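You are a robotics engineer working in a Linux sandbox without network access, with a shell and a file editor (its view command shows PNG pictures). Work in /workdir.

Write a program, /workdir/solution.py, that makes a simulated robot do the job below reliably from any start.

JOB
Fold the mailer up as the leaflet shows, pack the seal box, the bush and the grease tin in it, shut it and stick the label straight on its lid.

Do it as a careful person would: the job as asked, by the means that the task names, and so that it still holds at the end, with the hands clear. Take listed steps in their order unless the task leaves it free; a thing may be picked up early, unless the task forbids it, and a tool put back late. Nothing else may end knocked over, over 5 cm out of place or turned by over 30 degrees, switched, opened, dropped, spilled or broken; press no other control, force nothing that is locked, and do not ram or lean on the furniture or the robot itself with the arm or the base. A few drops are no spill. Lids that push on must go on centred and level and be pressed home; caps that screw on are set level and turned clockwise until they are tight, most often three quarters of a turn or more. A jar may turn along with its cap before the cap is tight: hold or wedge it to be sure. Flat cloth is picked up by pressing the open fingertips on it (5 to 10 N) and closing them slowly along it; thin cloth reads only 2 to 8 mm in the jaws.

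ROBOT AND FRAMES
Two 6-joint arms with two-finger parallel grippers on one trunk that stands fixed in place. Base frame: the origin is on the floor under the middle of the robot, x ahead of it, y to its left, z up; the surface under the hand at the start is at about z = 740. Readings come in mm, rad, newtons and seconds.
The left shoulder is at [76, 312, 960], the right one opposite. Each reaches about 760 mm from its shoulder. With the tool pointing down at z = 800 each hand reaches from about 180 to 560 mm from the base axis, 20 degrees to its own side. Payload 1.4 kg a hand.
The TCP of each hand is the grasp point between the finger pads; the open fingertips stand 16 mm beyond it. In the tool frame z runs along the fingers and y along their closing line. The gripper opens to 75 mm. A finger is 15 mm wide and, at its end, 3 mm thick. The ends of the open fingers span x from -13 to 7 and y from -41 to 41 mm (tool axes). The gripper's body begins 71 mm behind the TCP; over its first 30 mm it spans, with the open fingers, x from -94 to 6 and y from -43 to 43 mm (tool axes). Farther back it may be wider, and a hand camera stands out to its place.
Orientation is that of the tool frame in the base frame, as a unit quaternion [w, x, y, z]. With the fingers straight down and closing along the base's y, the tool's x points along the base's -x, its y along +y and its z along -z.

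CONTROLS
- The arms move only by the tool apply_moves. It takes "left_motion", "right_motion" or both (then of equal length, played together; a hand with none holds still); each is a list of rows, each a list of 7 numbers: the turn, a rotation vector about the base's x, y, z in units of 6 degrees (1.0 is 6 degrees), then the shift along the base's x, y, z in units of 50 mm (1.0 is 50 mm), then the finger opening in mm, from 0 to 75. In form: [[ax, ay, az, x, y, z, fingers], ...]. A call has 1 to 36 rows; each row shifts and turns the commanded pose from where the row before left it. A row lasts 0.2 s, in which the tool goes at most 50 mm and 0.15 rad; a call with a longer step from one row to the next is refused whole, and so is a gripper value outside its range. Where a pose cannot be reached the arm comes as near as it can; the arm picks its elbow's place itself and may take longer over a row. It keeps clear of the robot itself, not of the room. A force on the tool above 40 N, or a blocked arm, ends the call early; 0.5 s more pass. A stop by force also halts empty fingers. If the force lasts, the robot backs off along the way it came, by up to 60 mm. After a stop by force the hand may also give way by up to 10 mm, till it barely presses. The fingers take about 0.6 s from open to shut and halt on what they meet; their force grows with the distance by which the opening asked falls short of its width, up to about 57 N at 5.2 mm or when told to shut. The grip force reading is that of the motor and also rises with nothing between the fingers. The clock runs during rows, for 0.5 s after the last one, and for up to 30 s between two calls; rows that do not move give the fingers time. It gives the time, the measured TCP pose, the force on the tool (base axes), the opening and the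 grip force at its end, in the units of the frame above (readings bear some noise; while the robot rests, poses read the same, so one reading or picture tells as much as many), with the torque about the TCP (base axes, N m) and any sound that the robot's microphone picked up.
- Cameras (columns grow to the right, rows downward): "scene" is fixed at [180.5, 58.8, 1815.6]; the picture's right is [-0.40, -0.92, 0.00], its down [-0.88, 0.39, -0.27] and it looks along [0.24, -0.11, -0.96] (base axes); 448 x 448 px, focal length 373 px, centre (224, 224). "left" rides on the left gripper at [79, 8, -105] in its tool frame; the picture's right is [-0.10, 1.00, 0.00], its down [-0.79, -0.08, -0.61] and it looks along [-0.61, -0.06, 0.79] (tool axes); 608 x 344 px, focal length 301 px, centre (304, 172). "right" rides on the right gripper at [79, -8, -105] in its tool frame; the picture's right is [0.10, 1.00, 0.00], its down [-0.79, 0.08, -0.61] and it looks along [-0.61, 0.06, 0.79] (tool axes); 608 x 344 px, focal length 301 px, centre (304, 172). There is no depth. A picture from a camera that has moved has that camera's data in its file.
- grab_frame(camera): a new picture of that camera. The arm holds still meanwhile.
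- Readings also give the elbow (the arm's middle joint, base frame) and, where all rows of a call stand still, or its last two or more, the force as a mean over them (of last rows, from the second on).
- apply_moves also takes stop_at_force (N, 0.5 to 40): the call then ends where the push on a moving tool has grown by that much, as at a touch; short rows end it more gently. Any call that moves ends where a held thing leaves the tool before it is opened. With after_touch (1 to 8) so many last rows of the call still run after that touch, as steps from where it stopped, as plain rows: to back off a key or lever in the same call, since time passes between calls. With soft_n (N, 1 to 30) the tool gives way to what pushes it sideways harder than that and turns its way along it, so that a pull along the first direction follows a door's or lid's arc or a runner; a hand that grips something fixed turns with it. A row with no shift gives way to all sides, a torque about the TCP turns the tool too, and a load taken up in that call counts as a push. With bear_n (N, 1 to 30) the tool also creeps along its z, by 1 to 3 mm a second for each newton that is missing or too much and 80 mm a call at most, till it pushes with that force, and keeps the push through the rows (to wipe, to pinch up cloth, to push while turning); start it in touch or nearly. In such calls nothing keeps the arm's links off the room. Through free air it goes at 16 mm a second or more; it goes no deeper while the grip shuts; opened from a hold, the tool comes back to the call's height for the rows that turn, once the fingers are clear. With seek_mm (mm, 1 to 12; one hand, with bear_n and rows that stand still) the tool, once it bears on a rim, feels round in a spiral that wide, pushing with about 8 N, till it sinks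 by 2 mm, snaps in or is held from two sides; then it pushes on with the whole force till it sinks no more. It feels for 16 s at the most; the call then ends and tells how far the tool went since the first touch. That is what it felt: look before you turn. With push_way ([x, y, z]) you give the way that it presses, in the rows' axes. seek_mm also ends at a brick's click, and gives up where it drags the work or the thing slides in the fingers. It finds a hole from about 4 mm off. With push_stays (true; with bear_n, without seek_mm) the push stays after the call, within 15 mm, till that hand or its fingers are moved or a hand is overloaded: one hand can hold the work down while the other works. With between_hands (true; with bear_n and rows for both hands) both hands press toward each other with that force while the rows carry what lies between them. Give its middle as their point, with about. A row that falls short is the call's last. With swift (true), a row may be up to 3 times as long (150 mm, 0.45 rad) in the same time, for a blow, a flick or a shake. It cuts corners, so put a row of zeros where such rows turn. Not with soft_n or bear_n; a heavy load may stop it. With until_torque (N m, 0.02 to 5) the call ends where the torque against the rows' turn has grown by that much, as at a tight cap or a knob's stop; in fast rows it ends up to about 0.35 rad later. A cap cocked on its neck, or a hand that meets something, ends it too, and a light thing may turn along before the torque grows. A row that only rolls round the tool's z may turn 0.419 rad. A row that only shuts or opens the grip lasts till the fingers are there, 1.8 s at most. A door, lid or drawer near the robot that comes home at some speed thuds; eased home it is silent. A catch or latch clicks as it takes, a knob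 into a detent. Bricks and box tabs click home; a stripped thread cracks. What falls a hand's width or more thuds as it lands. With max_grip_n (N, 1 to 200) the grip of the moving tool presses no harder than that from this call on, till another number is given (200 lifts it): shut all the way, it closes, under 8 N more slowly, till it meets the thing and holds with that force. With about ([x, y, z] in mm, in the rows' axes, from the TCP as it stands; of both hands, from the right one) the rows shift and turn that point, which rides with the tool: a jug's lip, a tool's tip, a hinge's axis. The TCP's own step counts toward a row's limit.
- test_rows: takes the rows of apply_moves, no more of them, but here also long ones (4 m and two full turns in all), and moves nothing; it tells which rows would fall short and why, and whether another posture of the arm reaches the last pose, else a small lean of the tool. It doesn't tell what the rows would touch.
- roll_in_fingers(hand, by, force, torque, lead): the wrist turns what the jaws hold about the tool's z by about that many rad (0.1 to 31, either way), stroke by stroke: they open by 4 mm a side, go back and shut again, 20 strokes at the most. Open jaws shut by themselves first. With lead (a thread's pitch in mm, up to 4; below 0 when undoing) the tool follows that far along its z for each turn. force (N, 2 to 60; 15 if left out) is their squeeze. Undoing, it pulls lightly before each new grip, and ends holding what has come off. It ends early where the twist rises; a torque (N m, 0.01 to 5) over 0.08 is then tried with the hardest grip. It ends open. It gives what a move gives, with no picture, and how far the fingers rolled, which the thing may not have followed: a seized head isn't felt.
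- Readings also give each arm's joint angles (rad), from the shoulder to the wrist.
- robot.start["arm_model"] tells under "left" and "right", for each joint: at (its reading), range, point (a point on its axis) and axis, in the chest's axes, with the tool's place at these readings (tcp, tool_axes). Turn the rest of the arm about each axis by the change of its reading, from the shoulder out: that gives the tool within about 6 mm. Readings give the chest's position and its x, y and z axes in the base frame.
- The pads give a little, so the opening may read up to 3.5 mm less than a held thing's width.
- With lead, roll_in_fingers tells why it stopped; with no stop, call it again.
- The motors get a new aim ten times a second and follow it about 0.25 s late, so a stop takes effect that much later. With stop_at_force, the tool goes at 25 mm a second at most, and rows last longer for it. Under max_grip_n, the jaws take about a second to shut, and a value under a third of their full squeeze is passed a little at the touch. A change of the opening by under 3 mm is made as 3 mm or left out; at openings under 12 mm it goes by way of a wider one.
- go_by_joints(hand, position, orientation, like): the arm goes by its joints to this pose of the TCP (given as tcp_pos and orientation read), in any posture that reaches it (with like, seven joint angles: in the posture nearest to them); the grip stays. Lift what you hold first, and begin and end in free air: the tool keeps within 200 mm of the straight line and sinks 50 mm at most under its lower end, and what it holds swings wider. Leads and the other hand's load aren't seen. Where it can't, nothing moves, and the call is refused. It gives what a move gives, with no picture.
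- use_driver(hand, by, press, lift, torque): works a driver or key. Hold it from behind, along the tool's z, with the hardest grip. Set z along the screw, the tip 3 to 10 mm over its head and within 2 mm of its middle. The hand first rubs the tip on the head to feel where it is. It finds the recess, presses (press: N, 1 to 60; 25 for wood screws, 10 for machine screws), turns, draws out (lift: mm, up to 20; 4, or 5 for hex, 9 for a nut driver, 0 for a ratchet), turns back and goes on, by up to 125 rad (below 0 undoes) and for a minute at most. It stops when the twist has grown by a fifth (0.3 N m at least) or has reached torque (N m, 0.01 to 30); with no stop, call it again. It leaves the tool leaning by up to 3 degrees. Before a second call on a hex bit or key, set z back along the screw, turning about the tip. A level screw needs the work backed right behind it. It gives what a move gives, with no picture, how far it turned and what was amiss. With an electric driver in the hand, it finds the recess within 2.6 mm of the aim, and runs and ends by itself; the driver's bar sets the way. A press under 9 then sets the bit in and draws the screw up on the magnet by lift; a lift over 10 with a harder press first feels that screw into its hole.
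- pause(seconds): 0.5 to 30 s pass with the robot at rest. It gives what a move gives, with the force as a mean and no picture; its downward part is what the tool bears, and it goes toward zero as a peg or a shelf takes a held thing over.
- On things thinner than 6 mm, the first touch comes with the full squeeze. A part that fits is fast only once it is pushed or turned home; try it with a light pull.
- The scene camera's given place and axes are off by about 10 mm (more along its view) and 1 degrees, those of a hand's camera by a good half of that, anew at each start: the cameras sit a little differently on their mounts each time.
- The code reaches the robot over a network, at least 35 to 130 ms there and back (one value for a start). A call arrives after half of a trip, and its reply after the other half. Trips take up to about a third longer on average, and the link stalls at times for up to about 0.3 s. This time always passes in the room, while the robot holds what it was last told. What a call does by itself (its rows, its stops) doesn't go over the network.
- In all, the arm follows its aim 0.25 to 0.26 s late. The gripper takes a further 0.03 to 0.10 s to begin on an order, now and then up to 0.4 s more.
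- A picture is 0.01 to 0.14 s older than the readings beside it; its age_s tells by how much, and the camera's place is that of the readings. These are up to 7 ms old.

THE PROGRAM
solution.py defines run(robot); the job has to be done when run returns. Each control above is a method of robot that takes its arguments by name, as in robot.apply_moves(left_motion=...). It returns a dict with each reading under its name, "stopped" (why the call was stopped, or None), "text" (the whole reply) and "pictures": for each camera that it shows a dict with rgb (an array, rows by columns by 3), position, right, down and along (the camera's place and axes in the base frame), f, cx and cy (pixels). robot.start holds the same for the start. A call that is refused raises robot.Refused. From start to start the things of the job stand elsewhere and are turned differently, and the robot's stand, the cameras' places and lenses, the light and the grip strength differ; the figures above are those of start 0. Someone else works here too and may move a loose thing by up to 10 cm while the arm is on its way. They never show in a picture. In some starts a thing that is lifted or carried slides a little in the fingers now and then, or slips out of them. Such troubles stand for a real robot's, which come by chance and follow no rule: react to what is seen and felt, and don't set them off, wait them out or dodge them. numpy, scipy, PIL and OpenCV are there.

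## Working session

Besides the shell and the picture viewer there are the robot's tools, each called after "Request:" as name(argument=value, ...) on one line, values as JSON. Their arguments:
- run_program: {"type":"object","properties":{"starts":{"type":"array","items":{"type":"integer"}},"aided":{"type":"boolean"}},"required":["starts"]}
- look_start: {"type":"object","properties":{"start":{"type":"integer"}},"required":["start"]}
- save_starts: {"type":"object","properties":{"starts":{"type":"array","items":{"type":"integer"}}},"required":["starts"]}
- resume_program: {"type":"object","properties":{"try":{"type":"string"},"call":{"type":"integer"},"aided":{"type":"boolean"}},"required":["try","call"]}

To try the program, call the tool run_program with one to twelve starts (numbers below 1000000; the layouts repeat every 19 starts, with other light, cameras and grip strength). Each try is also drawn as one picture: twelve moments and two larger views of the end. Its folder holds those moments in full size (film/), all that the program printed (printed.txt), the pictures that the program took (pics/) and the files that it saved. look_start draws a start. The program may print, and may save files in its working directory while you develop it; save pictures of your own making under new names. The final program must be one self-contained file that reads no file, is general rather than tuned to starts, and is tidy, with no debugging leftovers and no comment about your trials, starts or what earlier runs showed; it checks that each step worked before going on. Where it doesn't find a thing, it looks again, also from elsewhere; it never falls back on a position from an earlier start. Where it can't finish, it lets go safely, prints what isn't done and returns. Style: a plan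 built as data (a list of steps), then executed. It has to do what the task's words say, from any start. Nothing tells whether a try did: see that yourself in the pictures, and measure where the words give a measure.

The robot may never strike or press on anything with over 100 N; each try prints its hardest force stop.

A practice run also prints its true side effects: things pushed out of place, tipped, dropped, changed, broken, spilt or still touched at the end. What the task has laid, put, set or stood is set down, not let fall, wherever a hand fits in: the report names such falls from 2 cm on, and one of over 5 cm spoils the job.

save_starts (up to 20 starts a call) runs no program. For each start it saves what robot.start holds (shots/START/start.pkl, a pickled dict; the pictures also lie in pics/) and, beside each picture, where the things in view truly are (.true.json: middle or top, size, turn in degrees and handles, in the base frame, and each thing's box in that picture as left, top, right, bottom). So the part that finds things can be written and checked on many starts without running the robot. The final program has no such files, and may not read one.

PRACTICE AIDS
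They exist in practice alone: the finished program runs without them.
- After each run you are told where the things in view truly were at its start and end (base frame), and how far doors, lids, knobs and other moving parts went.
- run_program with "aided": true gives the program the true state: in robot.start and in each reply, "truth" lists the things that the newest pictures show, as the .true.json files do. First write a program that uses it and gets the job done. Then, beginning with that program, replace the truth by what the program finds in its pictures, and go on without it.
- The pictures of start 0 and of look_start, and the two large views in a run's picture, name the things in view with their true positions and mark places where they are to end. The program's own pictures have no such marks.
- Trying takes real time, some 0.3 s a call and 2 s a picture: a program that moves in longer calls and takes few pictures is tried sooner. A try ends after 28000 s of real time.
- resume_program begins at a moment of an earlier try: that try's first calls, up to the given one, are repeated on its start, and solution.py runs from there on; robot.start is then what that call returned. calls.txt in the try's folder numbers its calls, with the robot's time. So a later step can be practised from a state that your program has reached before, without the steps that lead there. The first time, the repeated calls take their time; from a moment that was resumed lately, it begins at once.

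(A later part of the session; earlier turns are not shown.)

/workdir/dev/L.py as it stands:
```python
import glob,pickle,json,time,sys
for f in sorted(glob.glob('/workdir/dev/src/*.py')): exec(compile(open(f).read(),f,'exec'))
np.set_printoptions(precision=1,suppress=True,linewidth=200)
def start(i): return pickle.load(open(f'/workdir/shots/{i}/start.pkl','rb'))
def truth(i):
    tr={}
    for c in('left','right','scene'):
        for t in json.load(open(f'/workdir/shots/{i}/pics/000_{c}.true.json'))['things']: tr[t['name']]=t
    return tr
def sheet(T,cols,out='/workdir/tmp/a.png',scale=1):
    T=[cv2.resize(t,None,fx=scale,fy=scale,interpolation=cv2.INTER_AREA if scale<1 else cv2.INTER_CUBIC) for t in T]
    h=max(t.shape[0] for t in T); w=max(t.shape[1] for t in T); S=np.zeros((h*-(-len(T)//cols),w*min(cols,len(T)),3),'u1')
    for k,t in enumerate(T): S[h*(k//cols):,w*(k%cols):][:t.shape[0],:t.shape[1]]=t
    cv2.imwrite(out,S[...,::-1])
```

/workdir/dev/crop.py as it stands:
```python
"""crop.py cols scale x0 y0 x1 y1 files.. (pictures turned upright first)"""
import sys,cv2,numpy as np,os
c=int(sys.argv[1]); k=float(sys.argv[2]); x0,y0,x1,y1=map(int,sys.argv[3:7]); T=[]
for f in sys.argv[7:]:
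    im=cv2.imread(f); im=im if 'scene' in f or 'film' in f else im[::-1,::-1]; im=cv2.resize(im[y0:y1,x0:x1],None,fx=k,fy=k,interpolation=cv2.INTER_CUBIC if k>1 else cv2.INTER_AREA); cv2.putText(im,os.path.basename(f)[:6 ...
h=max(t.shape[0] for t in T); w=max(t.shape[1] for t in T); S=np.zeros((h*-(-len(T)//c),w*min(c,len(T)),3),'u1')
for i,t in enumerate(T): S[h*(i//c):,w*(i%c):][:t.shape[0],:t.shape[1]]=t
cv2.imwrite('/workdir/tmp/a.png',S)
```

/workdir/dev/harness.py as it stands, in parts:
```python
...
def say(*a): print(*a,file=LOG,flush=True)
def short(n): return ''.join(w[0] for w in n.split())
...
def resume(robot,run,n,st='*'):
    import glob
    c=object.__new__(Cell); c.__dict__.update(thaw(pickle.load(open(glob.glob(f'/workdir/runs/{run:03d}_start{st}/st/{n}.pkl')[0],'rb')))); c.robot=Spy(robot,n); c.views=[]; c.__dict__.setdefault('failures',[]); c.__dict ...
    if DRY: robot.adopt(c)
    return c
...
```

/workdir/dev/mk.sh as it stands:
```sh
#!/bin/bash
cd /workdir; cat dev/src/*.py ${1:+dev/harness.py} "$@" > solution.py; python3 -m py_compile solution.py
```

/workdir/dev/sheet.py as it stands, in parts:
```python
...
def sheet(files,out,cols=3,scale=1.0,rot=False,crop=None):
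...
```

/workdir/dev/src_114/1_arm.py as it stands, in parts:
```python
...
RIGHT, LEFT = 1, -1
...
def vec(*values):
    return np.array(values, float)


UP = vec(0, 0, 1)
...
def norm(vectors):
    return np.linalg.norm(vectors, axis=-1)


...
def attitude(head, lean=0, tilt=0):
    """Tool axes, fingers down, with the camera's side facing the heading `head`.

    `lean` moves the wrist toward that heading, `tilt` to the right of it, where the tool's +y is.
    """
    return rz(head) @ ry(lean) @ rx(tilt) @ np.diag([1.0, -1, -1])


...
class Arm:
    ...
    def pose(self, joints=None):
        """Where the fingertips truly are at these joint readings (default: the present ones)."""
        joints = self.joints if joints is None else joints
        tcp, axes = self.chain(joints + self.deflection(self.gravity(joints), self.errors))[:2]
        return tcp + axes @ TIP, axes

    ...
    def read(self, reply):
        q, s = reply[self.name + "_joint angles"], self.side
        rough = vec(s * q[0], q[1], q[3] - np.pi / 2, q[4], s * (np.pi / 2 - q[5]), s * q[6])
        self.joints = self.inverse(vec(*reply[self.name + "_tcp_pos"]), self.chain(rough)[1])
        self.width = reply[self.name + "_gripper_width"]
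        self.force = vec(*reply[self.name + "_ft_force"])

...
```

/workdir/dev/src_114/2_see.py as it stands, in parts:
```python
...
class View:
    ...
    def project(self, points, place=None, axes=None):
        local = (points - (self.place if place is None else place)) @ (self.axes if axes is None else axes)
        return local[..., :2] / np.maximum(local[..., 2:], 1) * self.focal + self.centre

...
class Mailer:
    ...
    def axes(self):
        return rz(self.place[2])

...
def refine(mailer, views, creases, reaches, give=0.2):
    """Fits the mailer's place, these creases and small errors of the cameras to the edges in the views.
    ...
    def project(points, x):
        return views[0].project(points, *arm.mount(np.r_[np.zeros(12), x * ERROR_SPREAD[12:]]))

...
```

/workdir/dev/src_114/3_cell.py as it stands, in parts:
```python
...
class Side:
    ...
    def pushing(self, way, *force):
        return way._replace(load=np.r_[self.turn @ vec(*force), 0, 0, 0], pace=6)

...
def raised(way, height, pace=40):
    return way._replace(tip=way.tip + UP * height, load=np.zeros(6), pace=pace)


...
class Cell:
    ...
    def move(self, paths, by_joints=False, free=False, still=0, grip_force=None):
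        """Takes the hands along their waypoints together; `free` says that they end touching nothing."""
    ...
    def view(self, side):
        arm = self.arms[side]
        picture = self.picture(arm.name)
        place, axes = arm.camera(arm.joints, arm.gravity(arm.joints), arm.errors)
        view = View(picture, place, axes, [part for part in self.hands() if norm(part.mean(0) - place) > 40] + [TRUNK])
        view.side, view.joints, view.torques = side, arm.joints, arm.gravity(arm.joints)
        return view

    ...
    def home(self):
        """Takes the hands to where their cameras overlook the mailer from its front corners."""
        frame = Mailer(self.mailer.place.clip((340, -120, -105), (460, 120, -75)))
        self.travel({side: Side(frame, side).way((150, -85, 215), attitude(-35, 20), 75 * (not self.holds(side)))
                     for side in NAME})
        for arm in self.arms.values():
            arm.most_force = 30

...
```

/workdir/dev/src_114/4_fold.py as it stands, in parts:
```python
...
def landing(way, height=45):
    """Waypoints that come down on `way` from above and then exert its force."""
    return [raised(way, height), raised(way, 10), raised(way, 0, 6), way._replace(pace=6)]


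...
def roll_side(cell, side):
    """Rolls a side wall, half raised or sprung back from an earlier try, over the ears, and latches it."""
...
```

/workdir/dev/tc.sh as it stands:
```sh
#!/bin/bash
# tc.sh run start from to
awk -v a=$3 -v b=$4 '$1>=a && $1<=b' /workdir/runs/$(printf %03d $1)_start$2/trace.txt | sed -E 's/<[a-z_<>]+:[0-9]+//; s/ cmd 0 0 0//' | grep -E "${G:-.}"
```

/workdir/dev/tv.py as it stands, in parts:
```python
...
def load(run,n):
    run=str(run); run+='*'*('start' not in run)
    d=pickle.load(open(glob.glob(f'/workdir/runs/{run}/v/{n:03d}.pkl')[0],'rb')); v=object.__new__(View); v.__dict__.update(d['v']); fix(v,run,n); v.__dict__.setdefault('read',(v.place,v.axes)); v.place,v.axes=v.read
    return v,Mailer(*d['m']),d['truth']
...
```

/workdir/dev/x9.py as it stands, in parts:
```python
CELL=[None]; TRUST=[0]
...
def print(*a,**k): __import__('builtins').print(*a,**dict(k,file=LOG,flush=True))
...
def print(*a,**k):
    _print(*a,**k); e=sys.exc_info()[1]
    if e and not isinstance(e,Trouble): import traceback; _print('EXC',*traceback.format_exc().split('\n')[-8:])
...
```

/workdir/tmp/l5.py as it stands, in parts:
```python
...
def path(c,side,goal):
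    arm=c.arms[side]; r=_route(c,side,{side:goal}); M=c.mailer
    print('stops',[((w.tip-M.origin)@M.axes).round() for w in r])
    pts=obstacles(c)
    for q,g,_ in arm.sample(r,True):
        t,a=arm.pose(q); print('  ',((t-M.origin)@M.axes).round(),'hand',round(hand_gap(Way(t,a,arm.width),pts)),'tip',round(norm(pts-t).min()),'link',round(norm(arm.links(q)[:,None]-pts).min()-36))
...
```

```bash
cd /workdir; cat > dev/x10.py <<'E'
def peek2(c,s,tag):
    c.view(s); T=dict(c.robot.fresh); c.view(-s); T.update(c.robot.fresh); a=c.arms[s]
    say(c.robot.n,tag,(c.mailer.axes.T@(a.pose()[0]-c.mailer.origin)).round().astype(int),'w',round(a.width,2),'g',round(c.robot.last[a.name+'_grasp_force'],1),'F',(-c.mailer.axes.T@a.force).round().astype(int),*[f"{short(k)}={T['mailer '+k]['now']:.1f}" for k in ('right outer wall','right wall top','right inner wall','front wall','back wall') if 'mailer '+k in T],'CLICK'*c.clicked)
def latch_side(cell, side, frame):
    arm, way = cell.arms[side], partial(astride, frame)
    cell.move({side: [way(14, 28, 5), way(14, 28)]})
    cell.move({side: [way(14, 0)]}, still=5, grip_force=45); peek2(cell,side,'squeeze')
    for grip,push in (9.3,8),(9.3,12),(9.0,14):
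        if cell.clicked: break
        cell.move({side: [way(14, 18)] * 3 + [way(34, 18)]}, grip_force=200); peek2(cell,side,'  open')
        cell.move({side: [way(34, grip)] * 5}); peek2(cell,side,f'  grip {grip}')
        cell.move({side: [way(16, grip, push, 4)] * 2}); peek2(cell,side,f'  push {push}')
        cell.move({side: [way(14, grip)]})
    cell.move({side: [way(14, 18)]*3+[way(30,22)]}, still=2, grip_force=200); peek2(cell,side,'  open')
    cell.move({side: [way(95,22,pace=15)]}); peek2(cell,side,'  out')
    press=frame.way((86,0,62),attitude(0,8),50,force=-UP*8)
    cell.move({side: landing(press,30)}); peek2(cell,side,'  press 8')
    for f in 12,16,20,24:
        if cell.clicked: break
        cell.move({side:[frame.pushing(press,0,0,-f)]}); peek2(cell,side,f'  press {f}')
    cell.move({side:[raised(press,0)]})
@guard
def run(robot):
    c=resume(robot,114,590,131); CELL[0]=c
    c.home(); roll_side(c,RIGHT)
E
dev/mk.sh dev/x9.py dev/x10.py; export V='^=.*ok|ready|^off| go \(|aim|aside|click| slide |lid fit|label fit|held thing left'; W=220 dev/lg.py 114 126:690:745 | head -30;  dev/tc.sh 114 126 715 742 | cut -c1-120
```

```text
#### 126 
699 watch l=69.4/69.5 tf=126.9/120.3 w 75 41 [-7 0 1]
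709 at [429 151 -77] err [0 0 0] sh 0.9 fw=89/89 bw=91/90 l=91/85 tf=/87
713 detour r 1 bring_label 0.1
718 detour r 1 bring_label 0.1
!! 726 [stopped in row 2 (left hand): force on tool passed its limit at 40 N
raised in [press_anew:1074, play:1061, move:1022, lay_label:2153]
lay label on lid: stopped in row 2 (left hand): force on tool passed its limit at 40 N
733 detour r 2 look 1.0
733 detour l 1 home 0.9
!! 734 [left hand (row 8: arm would meet other arm; short by 4 mm and 0.017 rad), right forearm leant on something, up to 4 N]
raised in [play:1060, move:1022, travel:1039, travel:1037]
lay label on lid: an arm fell short
!! 737 [right hand (row 1: arm would meet other arm; short by 11 mm and 0 rad)]
raised in [play:1060, move:1022, back_off:2492, recovering:2502]
737 detour r 2 look 1.0
!! 738 [left hand (row 1: arm would meet other arm; short by 4.0 mm and 0.017 rad), right hand (row 1: arm would m
raised in [play:1060, move:1022, travel:1039, home:1119]
lay label on lid: an arm fell short
!! 741 [right hand (row 1: arm would meet other arm; short by 15 mm and 0 rad)]
raised in [play:1060, move:1022, back_off:2492, recovering:2502]
741 detour r 2 look 1.0
!! 742 [left hand (row 1: arm would meet other arm; short by 5.0 mm and 0.017 rad), right hand (row 1: arm would m
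raised in [play:1060, move:1022, travel:1039, home:1119]
lay label on lid: an arm fell short
!! 745 [right hand (row 1: arm would meet other arm; short by 15 mm and 0 rad)]
raised in [play:1060, move:1022, back_off:2492, recovering:2502]
raised in [attempt:2534]
Stopped: it is not to be seen how try to lay label on lid went
715 take_label:7 R at 353 -37 81 err -1 1 1 F -2 1 0 w 26 g 0
716 take_label:8 R at 378 -28 74 err 0 1 -1 F 2 -1 2 w 26 g 0
717 take_label:9 R at 379 -28 79 err 0 1 4 F 1 -2 -1 w 0 g 31
718 take_label:11 R at 388 -25 136 err 0 0 1 F 1 -2 0 w 0 g 31
719 travel:11 R at 25 -15 154 err -1 1 -1 F -2 1 1 w 0 g 30
720 lay_label:12 R at 27 -16 128 err 0 -1 1 F -1 0 0 w 0 g 30
721 travel:11 L at -66 72 148 err 1 -1 1 F 0 0 1 w 75 g 0
723 lay_label:15 R at 27 -15 124 err 1 0 -1 F 3 -2 0 w 0 g 31
724 lay_label:16 R at 20 -30 72 err 0 2 7 F -3 3 -3 w 0 g 30
725 lay_label:17 L at 20 24 64 err 0 2 2 cmd 0 0 -7 F 2 2 -12 w 22 g 0
726 lay_label:21 R at 21 -29 73 err 7 19 -57 F 1 0 0 w 16 g 0
726 lay_label:21 l at 22 25 66 err 2 3 4 cmd 0 0 -7 F -1 0 0 w 22 g 0
728 back_off:15 R at 21 -30 73 err 0 0 0 F 0 0 0 w 0 g 56
728 back_off:15 l at 23 26 67 err 1 1 1 cmd 0 0 -7 F 0 0 0 w 22 g 0
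729 back_off:15 R at 22 -26 80 err 1 3 7 F 0 0 -2 w 33 g 0
729 back_off:15 l at 23 26 67 err 1 1 1 cmd 0 0 -7 F 0 0 1 w 22 g 0
730 back_off:15 R at 9 -67 138 err 1 -1 -3 F 1 -2 0 w 33 g 0
730 back_off:15 l at 23 26 67 err 1 1 1 cmd 0 0 -7 F -1 0 0 w 22 g 0
731 back_off:15 L at 24 25 67 err 0 -1 0 F -1 0 1 w 22 g 0
732 back_off:15 L at 23 25 67 err 0 -1 -1 F 0 0 0 w 40 g 0
733 back_off:15 L at -3 22 146 err -3 -3 -5 F -2 -2 1 w 40 g 0
734 travel:11 L at -118 -88 214 err 0 4 -1 F 0 -2 0 w 74 g 0
735 back_off:15 R at 7 -69 136 err -1 -1 -1 F 1 0 0 w 33 g 0
736 back_off:15 R at 7 -69 135 err -1 -1 -3 F 0 -1 0 w 51 g 0
737 back_off:15 R at 11 -70 134 err -47 -1 -54 F 1 0 0 w 51 g 0
738 travel:11 R at 11 -70 134 err -170 22 -81 F 1 0 1 w 51 g 0
738 travel:11 L at -118 -88 214 err 1 4 -1 F 0 -1 0 w 74 g 0
739 back_off:15 R at 11 -70 134 err 0 0 0 F 0 -1 0 w 51 g 0
740 back_off:15 R at 11 -70 134 err 0 0 1 F -1 1 0 w 69 g 0
741 back_off:15 R at 11 -70 134 err -51 1 -49 F 0 1 0 w 69 g 0
742 travel:11 R at 11 -70 134 err -170 22 -81 F -1 0 1 w 69 g 0
742 travel:11 L at -118 -88 214 err 1 4 -1 F 0 -1 -1 w 74 g 0
```

Request:
resume_program(try="runs/114_start131", call=590, aided=true)

```text
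start 131: the program ran to its end; ended at 1236 s after 77 calls; force stops 1, the hardest at 56 N; side effects: none; picture: runs/115_start131/film.png
truly, at the start (base frame, mm): mailer middle [281.0, -40.0, 741.0], turned -58.0 degrees; seal box middle [272.0, 205.0, 748.0], turned -20.0 degrees; mailer inside top [285.0, -38.0, 743.0], turned -58.0 degrees; bush middle [360.0, 298.0, 749.0], turned 92.0 degrees; grease tin middle [419.0, 224.0, 749.0], turned 143.0 degrees; label middle [431.0, -315.0, 815.0], turned -60.0 degrees; mailer left lid wing middle [368.0, 134.0, 741.0], turned to 0.0 degrees (shut 90.0, open 0.0); mailer left back ear middle [291.0, 98.0, 741.0], turned to 0.0 degrees (shut 90.0, open 0.0); mailer front wall middle [211.0, -84.0, 741.0], turned to 0.0 degrees (shut 90.0, open 0.0); mailer right front ear middle [271.0, -178.0, 741.0], turned to -0.0 degrees (shut 90.0, open 0.0); mailer right outer wall middle [346.0, -142.0, 741.0], turned to -0.0 degrees (shut 90.0, open 0.0); mailer lid middle [421.0, 49.0, 741.0], turned to -0.0 degrees (shut 90.0, open 0.0); mailer back wall middle [352.0, 5.0, 741.0], turned to -0.0 degrees (shut 90.0, open 0.0); mailer tuck flap middle [487.0, 90.0, 741.0], turned to -0.0 degrees (shut 90.0, open 0.0); mailer right wall top middle [363.0, -169.0, 741.0], turned to 0.0 degrees (shut 90.0, open 0.0); mailer left wall top middle [199.0, 90.0, 741.0], turned to 0.0 degrees (shut 90.0, open 0.0)
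truly, at the end (base frame, mm): mailer middle [436.0, 22.0, 741.0], turned -91.0 degrees; seal box middle [272.0, 521.0, 748.0], turned 2.0 degrees; mailer inside top [440.0, 21.0, 743.0], turned -91.0 degrees; grease tin middle [411.0, 506.0, 749.0], turned 152.0 degrees; label middle [431.0, -315.0, 815.0], turned -60.0 degrees; mailer left lid wing middle [507.0, 121.0, 853.0], turned to 7.6 degrees (shut 90.0, open 0.0); mailer right lid wing middle [507.0, -81.0, 852.0], turned to -1.2 degrees (shut 90.0, open 0.0); mailer right inner wall middle [435.0, -77.0, 803.0], turned to 72.2 degrees (shut 90.0, open 0.0); mailer left back ear middle [473.0, 114.0, 773.0], turned to 77.5 degrees (shut 90.0, open 0.0); mailer left front ear middle [393.0, 116.0, 777.0], turned to 74.7 degrees (shut 90.0, open 0.0); mailer lid middle [508.0, 20.0, 852.0], turned to -1.2 degrees (shut 90.0, open 0.0); mailer left outer wall middle [438.0, 142.0, 742.0], turned to 0.8 degrees (shut 90.0, open 0.0); mailer right front ear middle [391.0, -66.0, 777.0], turned to 86.8 degrees (shut 90.0, open 0.0); mailer right back ear middle [470.0, -67.0, 773.0], turned to 89.0 degrees (shut 90.0, open 0.0); mailer left wall top middle [439.0, 175.0, 742.0], turned to 0.5 degrees (shut 90.0, open 0.0); mailer tuck flap middle [521.0, 20.0, 929.0], turned to -0.3 degrees (shut 90.0, open 0.0)
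truly, parts that move: mailer left lid wing turns from 90 (shut) to 0 (open) degrees: 0 at the start, 0 to 24.3 on the way, 7.6 at the end; mailer left back ear turns from 90 (shut) to 0 (open) degrees: 0 at the start, -9.7 to 168.1 on the way, 77.5 at the end; mailer front wall turns from 90 (shut) to 0 (open) degrees: 0 at the start, 0 to 110.9 on the way, 87.1 at the end; mailer right front ear turns from 90 (shut) to 0 (open) degrees: -0 at the start, -0 to 160.9 on the way, 86.8 at the end; mailer right outer wall turns from 90 (shut) to 0 (open) degrees: -0 at the start, -0 to 91.7 on the way, 52 at the end; mailer lid turns from 90 (shut) to 0 (open) degrees: -0 at the start, -1.4 to 7.8 on the way, -1.2 at the end; mailer back wall turns from 90 (shut) to 0 (open) degrees: -0 at the start, -0 to 139.4 on the way, 92.1 at the end; mailer tuck flap turns from 90 (shut) to 0 (open) degrees: -0 at the start, -0.4 to -0 on the way, -0.3 at the end
```

```bash
cd /workdir; cut -c1-150 runs/115_start131/log.txt; ls runs/115_start131/v | grep png | tr '\n' ' '
```

```text
   aim l [-0.1  1.4 -1.4] -0.1
   598 watch fw=80.7/84.3 bw=80.8/82.4 w 75 40 [-0.3 -2.5  0.1]
   601 watch fw=85.3/84.2 bw=84.4/84.7 w 75 30 [ 1.5 -2.1 -0.3]
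   604 watch fw=88.0/88.0 bw=85.7/86.7 w 75 26 [-1.2 -1.5  0.1]
610 squeeze [87 -8 12] w 8.4 g 44.6 F [ 0 -2  0] row=90.4 rwt=60.9 riw=118.8 fw=88.4 bw=86.0 
613   open [84 -6 33] w 17.7 g 0.6 F [1 0 1] row=89.5 rwt=58.9 riw=111.1 fw=88.4 
616   grip 9.3 [88 -5 33] w 9.6 g 2.8 F [0 1 0] row=90.3 rwt=61.7 riw=117.6 fw=88.4 
  !! 617 ['stopped in row 5 (right hand): the held thing left the tool; the commanded pose is now the measured one']
622   push 8 [ 89 -13   5] w 9.6 g 1.5 F [ 1  0 -8] row=90.3 rwt=63.5 riw=116.2 fw=85.3 bw=85.9 
626   open [ 84 -11  29] w 17.7 g 1.0 F [ 2 -2  1] row=89.4 rwt=57.5 riw=111.1 fw=85.2 bw=86.0 
629   grip 9.3 [ 89 -10  29] w 9.6 g 1.1 F [1 0 0] row=90.4 rwt=60.5 riw=118.6 fw=85.2 
632   push 12 [ 89 -19   3] w 9.6 g 1.9 F [  2   1 -15] row=90.2 rwt=64.0 riw=115.8 fw=85.5 bw=86.3 
636   open [ 85 -13  29] w 17.7 g 0.4 F [ 1 -1  1] row=89.5 rwt=57.5 riw=111.3 fw=85.6 bw=86.5 
639   grip 9.0 [ 90 -12  29] w 9.0 g 8.6 F [1 0 1] row=90.4 rwt=60.9 riw=118.6 fw=85.5 
642   push 14 [ 90 -16   3] w 9.0 g 9.6 F [  0   0 -16] row=90.3 rwt=67.7 riw=112.3 fw=86.1 bw=86.9 
646   open [ 84 -11  23] w 21.2 g 0.5 F [ 0 -1  0] row=89.1 rwt=57.2 riw=108.6 fw=86.2 bw=87.1 
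649   out [ 82 -11  88] w 21.5 g 0.6 F [-1  0  0] row=86.3 rwt=47.9 riw=95.8 fw=86.5 
652   press 8 [93 -6 60] w 49.6 g 0.0 F [  0   0 -11] row=75.1 rwt=45.6 riw=74.8 fw=92.0 
655   press 12 [92 -6 59] w 49.6 g 0.1 F [  1   0 -16] row=75.1 rwt=45.6 riw=74.8 fw=92.0 
658   press 16 [92 -7 57] w 49.6 g 0.1 F [  1   1 -20] row=75.1 rwt=45.7 riw=74.8 fw=92.0 
661   press 20 [93 -8 55] w 49.6 g 0.1 F [  2   0 -28] row=75.2 rwt=45.7 riw=74.8 fw=92.0 
664   press 24 [ 94 -10  50] w 49.6 g 0.1 F [  4  -3 -33] row=75.2 rwt=46.0 riw=74.5 fw=92.1 
594_left.png 597_right.png 598_left.png 600_right.png 601_left.png 603_right.png 604_left.png 609_right.png 610_left.png 612_right.png 613_left.png 615_right.png 616_left.png 621_right.png 622_left.png 625_right.png 626_left.png 628_right.png 629_left.png 631_right.png 632_left.png 635_right.png 636_left.png 638_right.png 639_left.png 641_right.png 642_left.png 645_right.png 646_left.png 648_right.png 649_left.png 651_right.png 652_left.png 654_right.png 655_left.png 657_right.png 658_left.png 660_right.png 661_left.png 663_right.png 664_left.png 
```

```bash
cd /workdir; d=runs/115_start131/v; python3 dev/crop.py 2 1.5 0 0 608 344 $d/612_right.png $d/613_left.png $d/641_right.png $d/642_left.png; for r in 112_start102 114_start131 114_start122 114_start124 114_start121; do grep -h "raise the right outer" -B1 runs/$r/log.txt | head -1 | cut -c1-200; done
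```

```text
   388 at [ 406   78 -108] err [-0.4 -0.  -0.9] share 0.94 fw=-99/75 rlw=0/1 row=49/49 rwt=8/8 riw=1/1 
   372 at [407 212 -88] err [-1.8 -1.4 -0.6] share 0.95 fw=-99/65 rlw=0/0 row=51/51 rwt=8/8 riw=1/3 
   397 at [372 116 -91] err [-0.9 -0.2 -0.5] share 0.96 fw=-99/72 rlw=0/1 row=50/50 rwt=10/8 riw=1/4 
   345 at [465 177 -80] err [ 1.6  0.2 -0.4] share 0.96 fw=-99/71 rlw=11/10 row=50/50 rwt=6/8 riw=1/-2 
   423 at [ 377   96 -101] err [ 0.   0.5 -0.7] share 0.94 fw=-99/73 rlw=0/0 row=50/50 rwt=8/8 riw=1/3 
```

View /workdir/tmp/a.png

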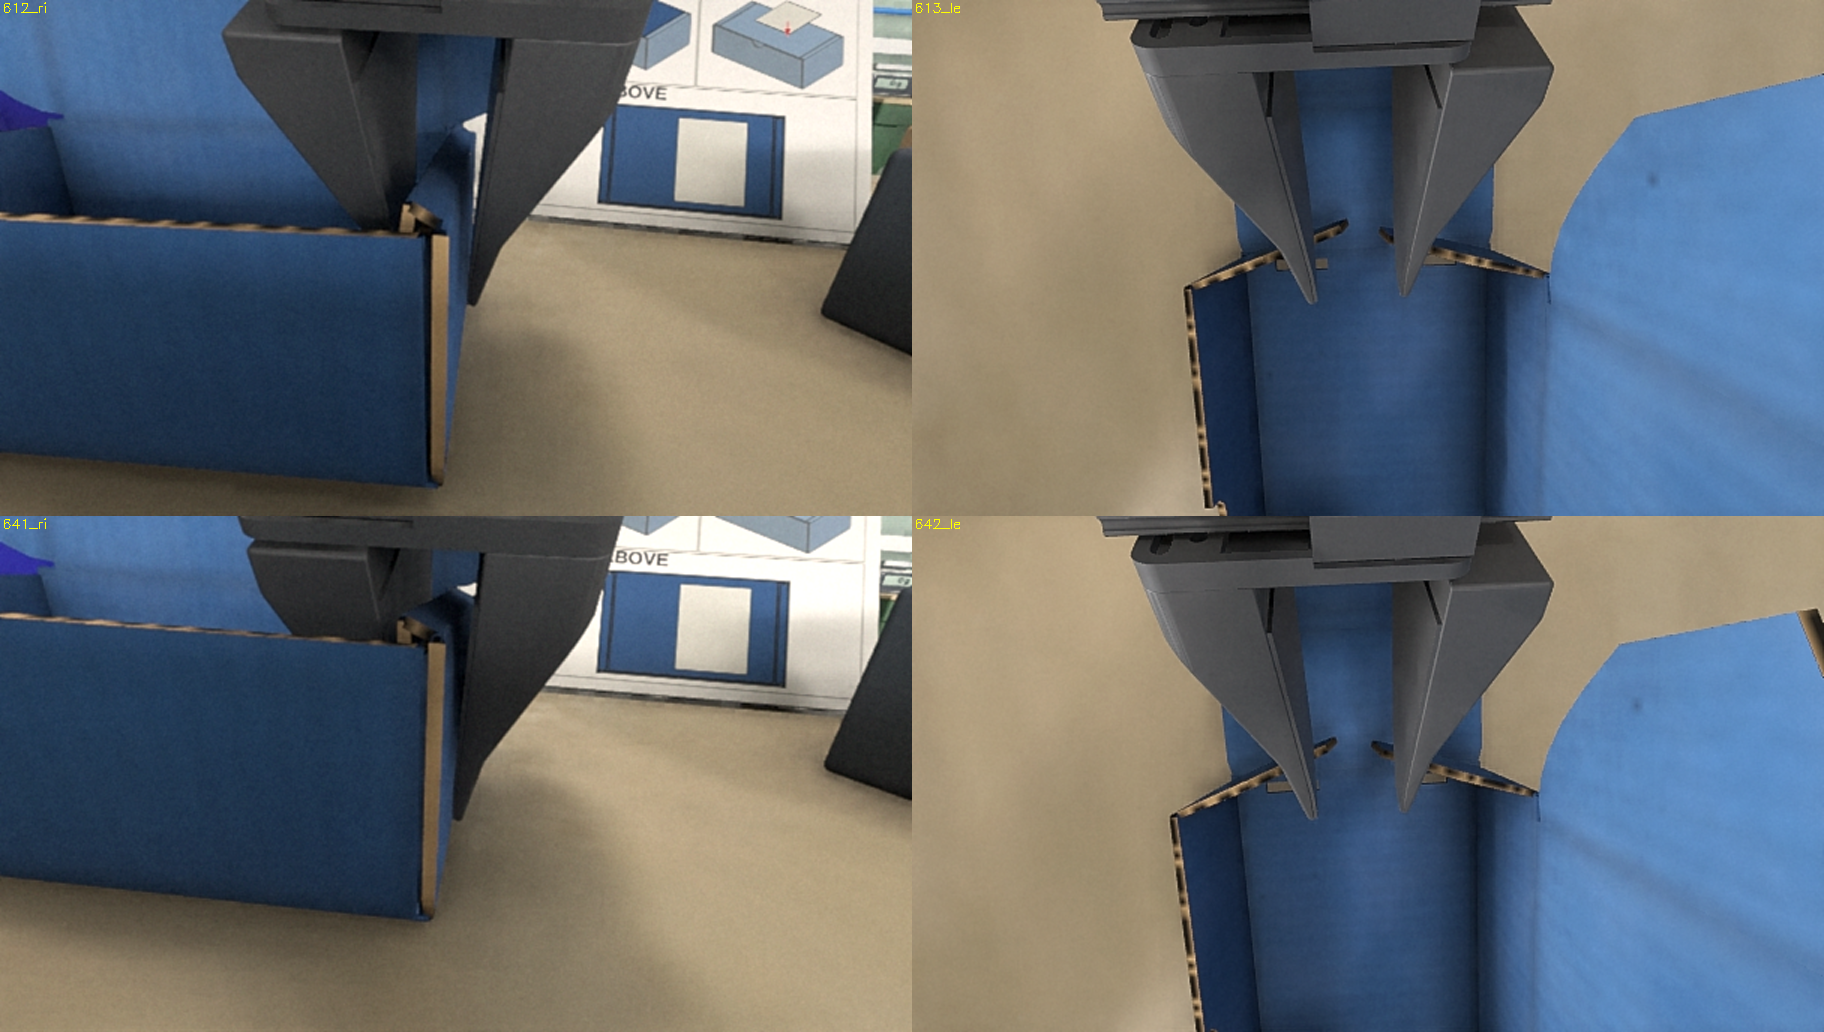

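```bash
cd /workdir; cat > tmp/m4.py <<'E'
import sys,os; sys.argv=['x']
exec(open('/workdir/dev/tv.py').read())
best=[]
for run in '114_start131','114_start122':
  for f in sorted(glob.glob(f'/workdir/runs/{run}/v/*.pkl'))[:90]:
    n=int(os.path.basename(f)[:-4]); d=pickle.load(open(f,'rb'))
    if d['tag']=='scene' or n<50: continue
    v,m,T=load(run,n)
    for k,p in enumerate(((215,0,0),(85,0,0))):
        P=m.origin+(vec(*p)+vec((0,-45,0),(0,45,0),(0,0,0)))@m.axes.T; q=v.project(P)
        if (q>20).all() and (q<(588,324)).all() and not v.hidden[q[:,1].astype(int),q[:,0].astype(int)].any(): best.append((k,norm(v.place-P[2])/((v.place-P[2])[2]/norm(v.place-P[2]))**2,run,n))
ims=[]
for k in 0,1:
  for _,dist,run,n in sorted(b for b in best if b[0]==k)[:3]:
    v,m,T=load(run,n); m=refine(m,[v],[],(12,6,3)); print(k,round(dist),run,n,((v.place-m.origin)@m.axes).round())
    u0=(200,70)[k]; U,W=np.meshgrid(u0+np.arange(240)/8,50-np.arange(800)/8); q=v.project(m.origin+np.stack([U,W,U*0+2.6],-1)@m.axes.T).astype('f4')
    im=cv2.remap(v.rgb,q[...,0],q[...,1],cv2.INTER_CUBIC)
    for x in range(0,240,40): im[380:420,x]=255
    ims.append(im)
sheet(ims,6)
E
python3 tmp/m4.py
```

```text
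0 2854 114_start122 179 [-290.  -24.  253.]
0 2859 114_start122 208 [-290.  -17.  254.]
0 2871 114_start122 263 [-285.  -10.  249.]
1 329 114_start122 91 [172.  85. 139.]
1 336 114_start131 85 [178.  82. 137.]
1 521 114_start122 83 [ 245. -115.  299.]
```

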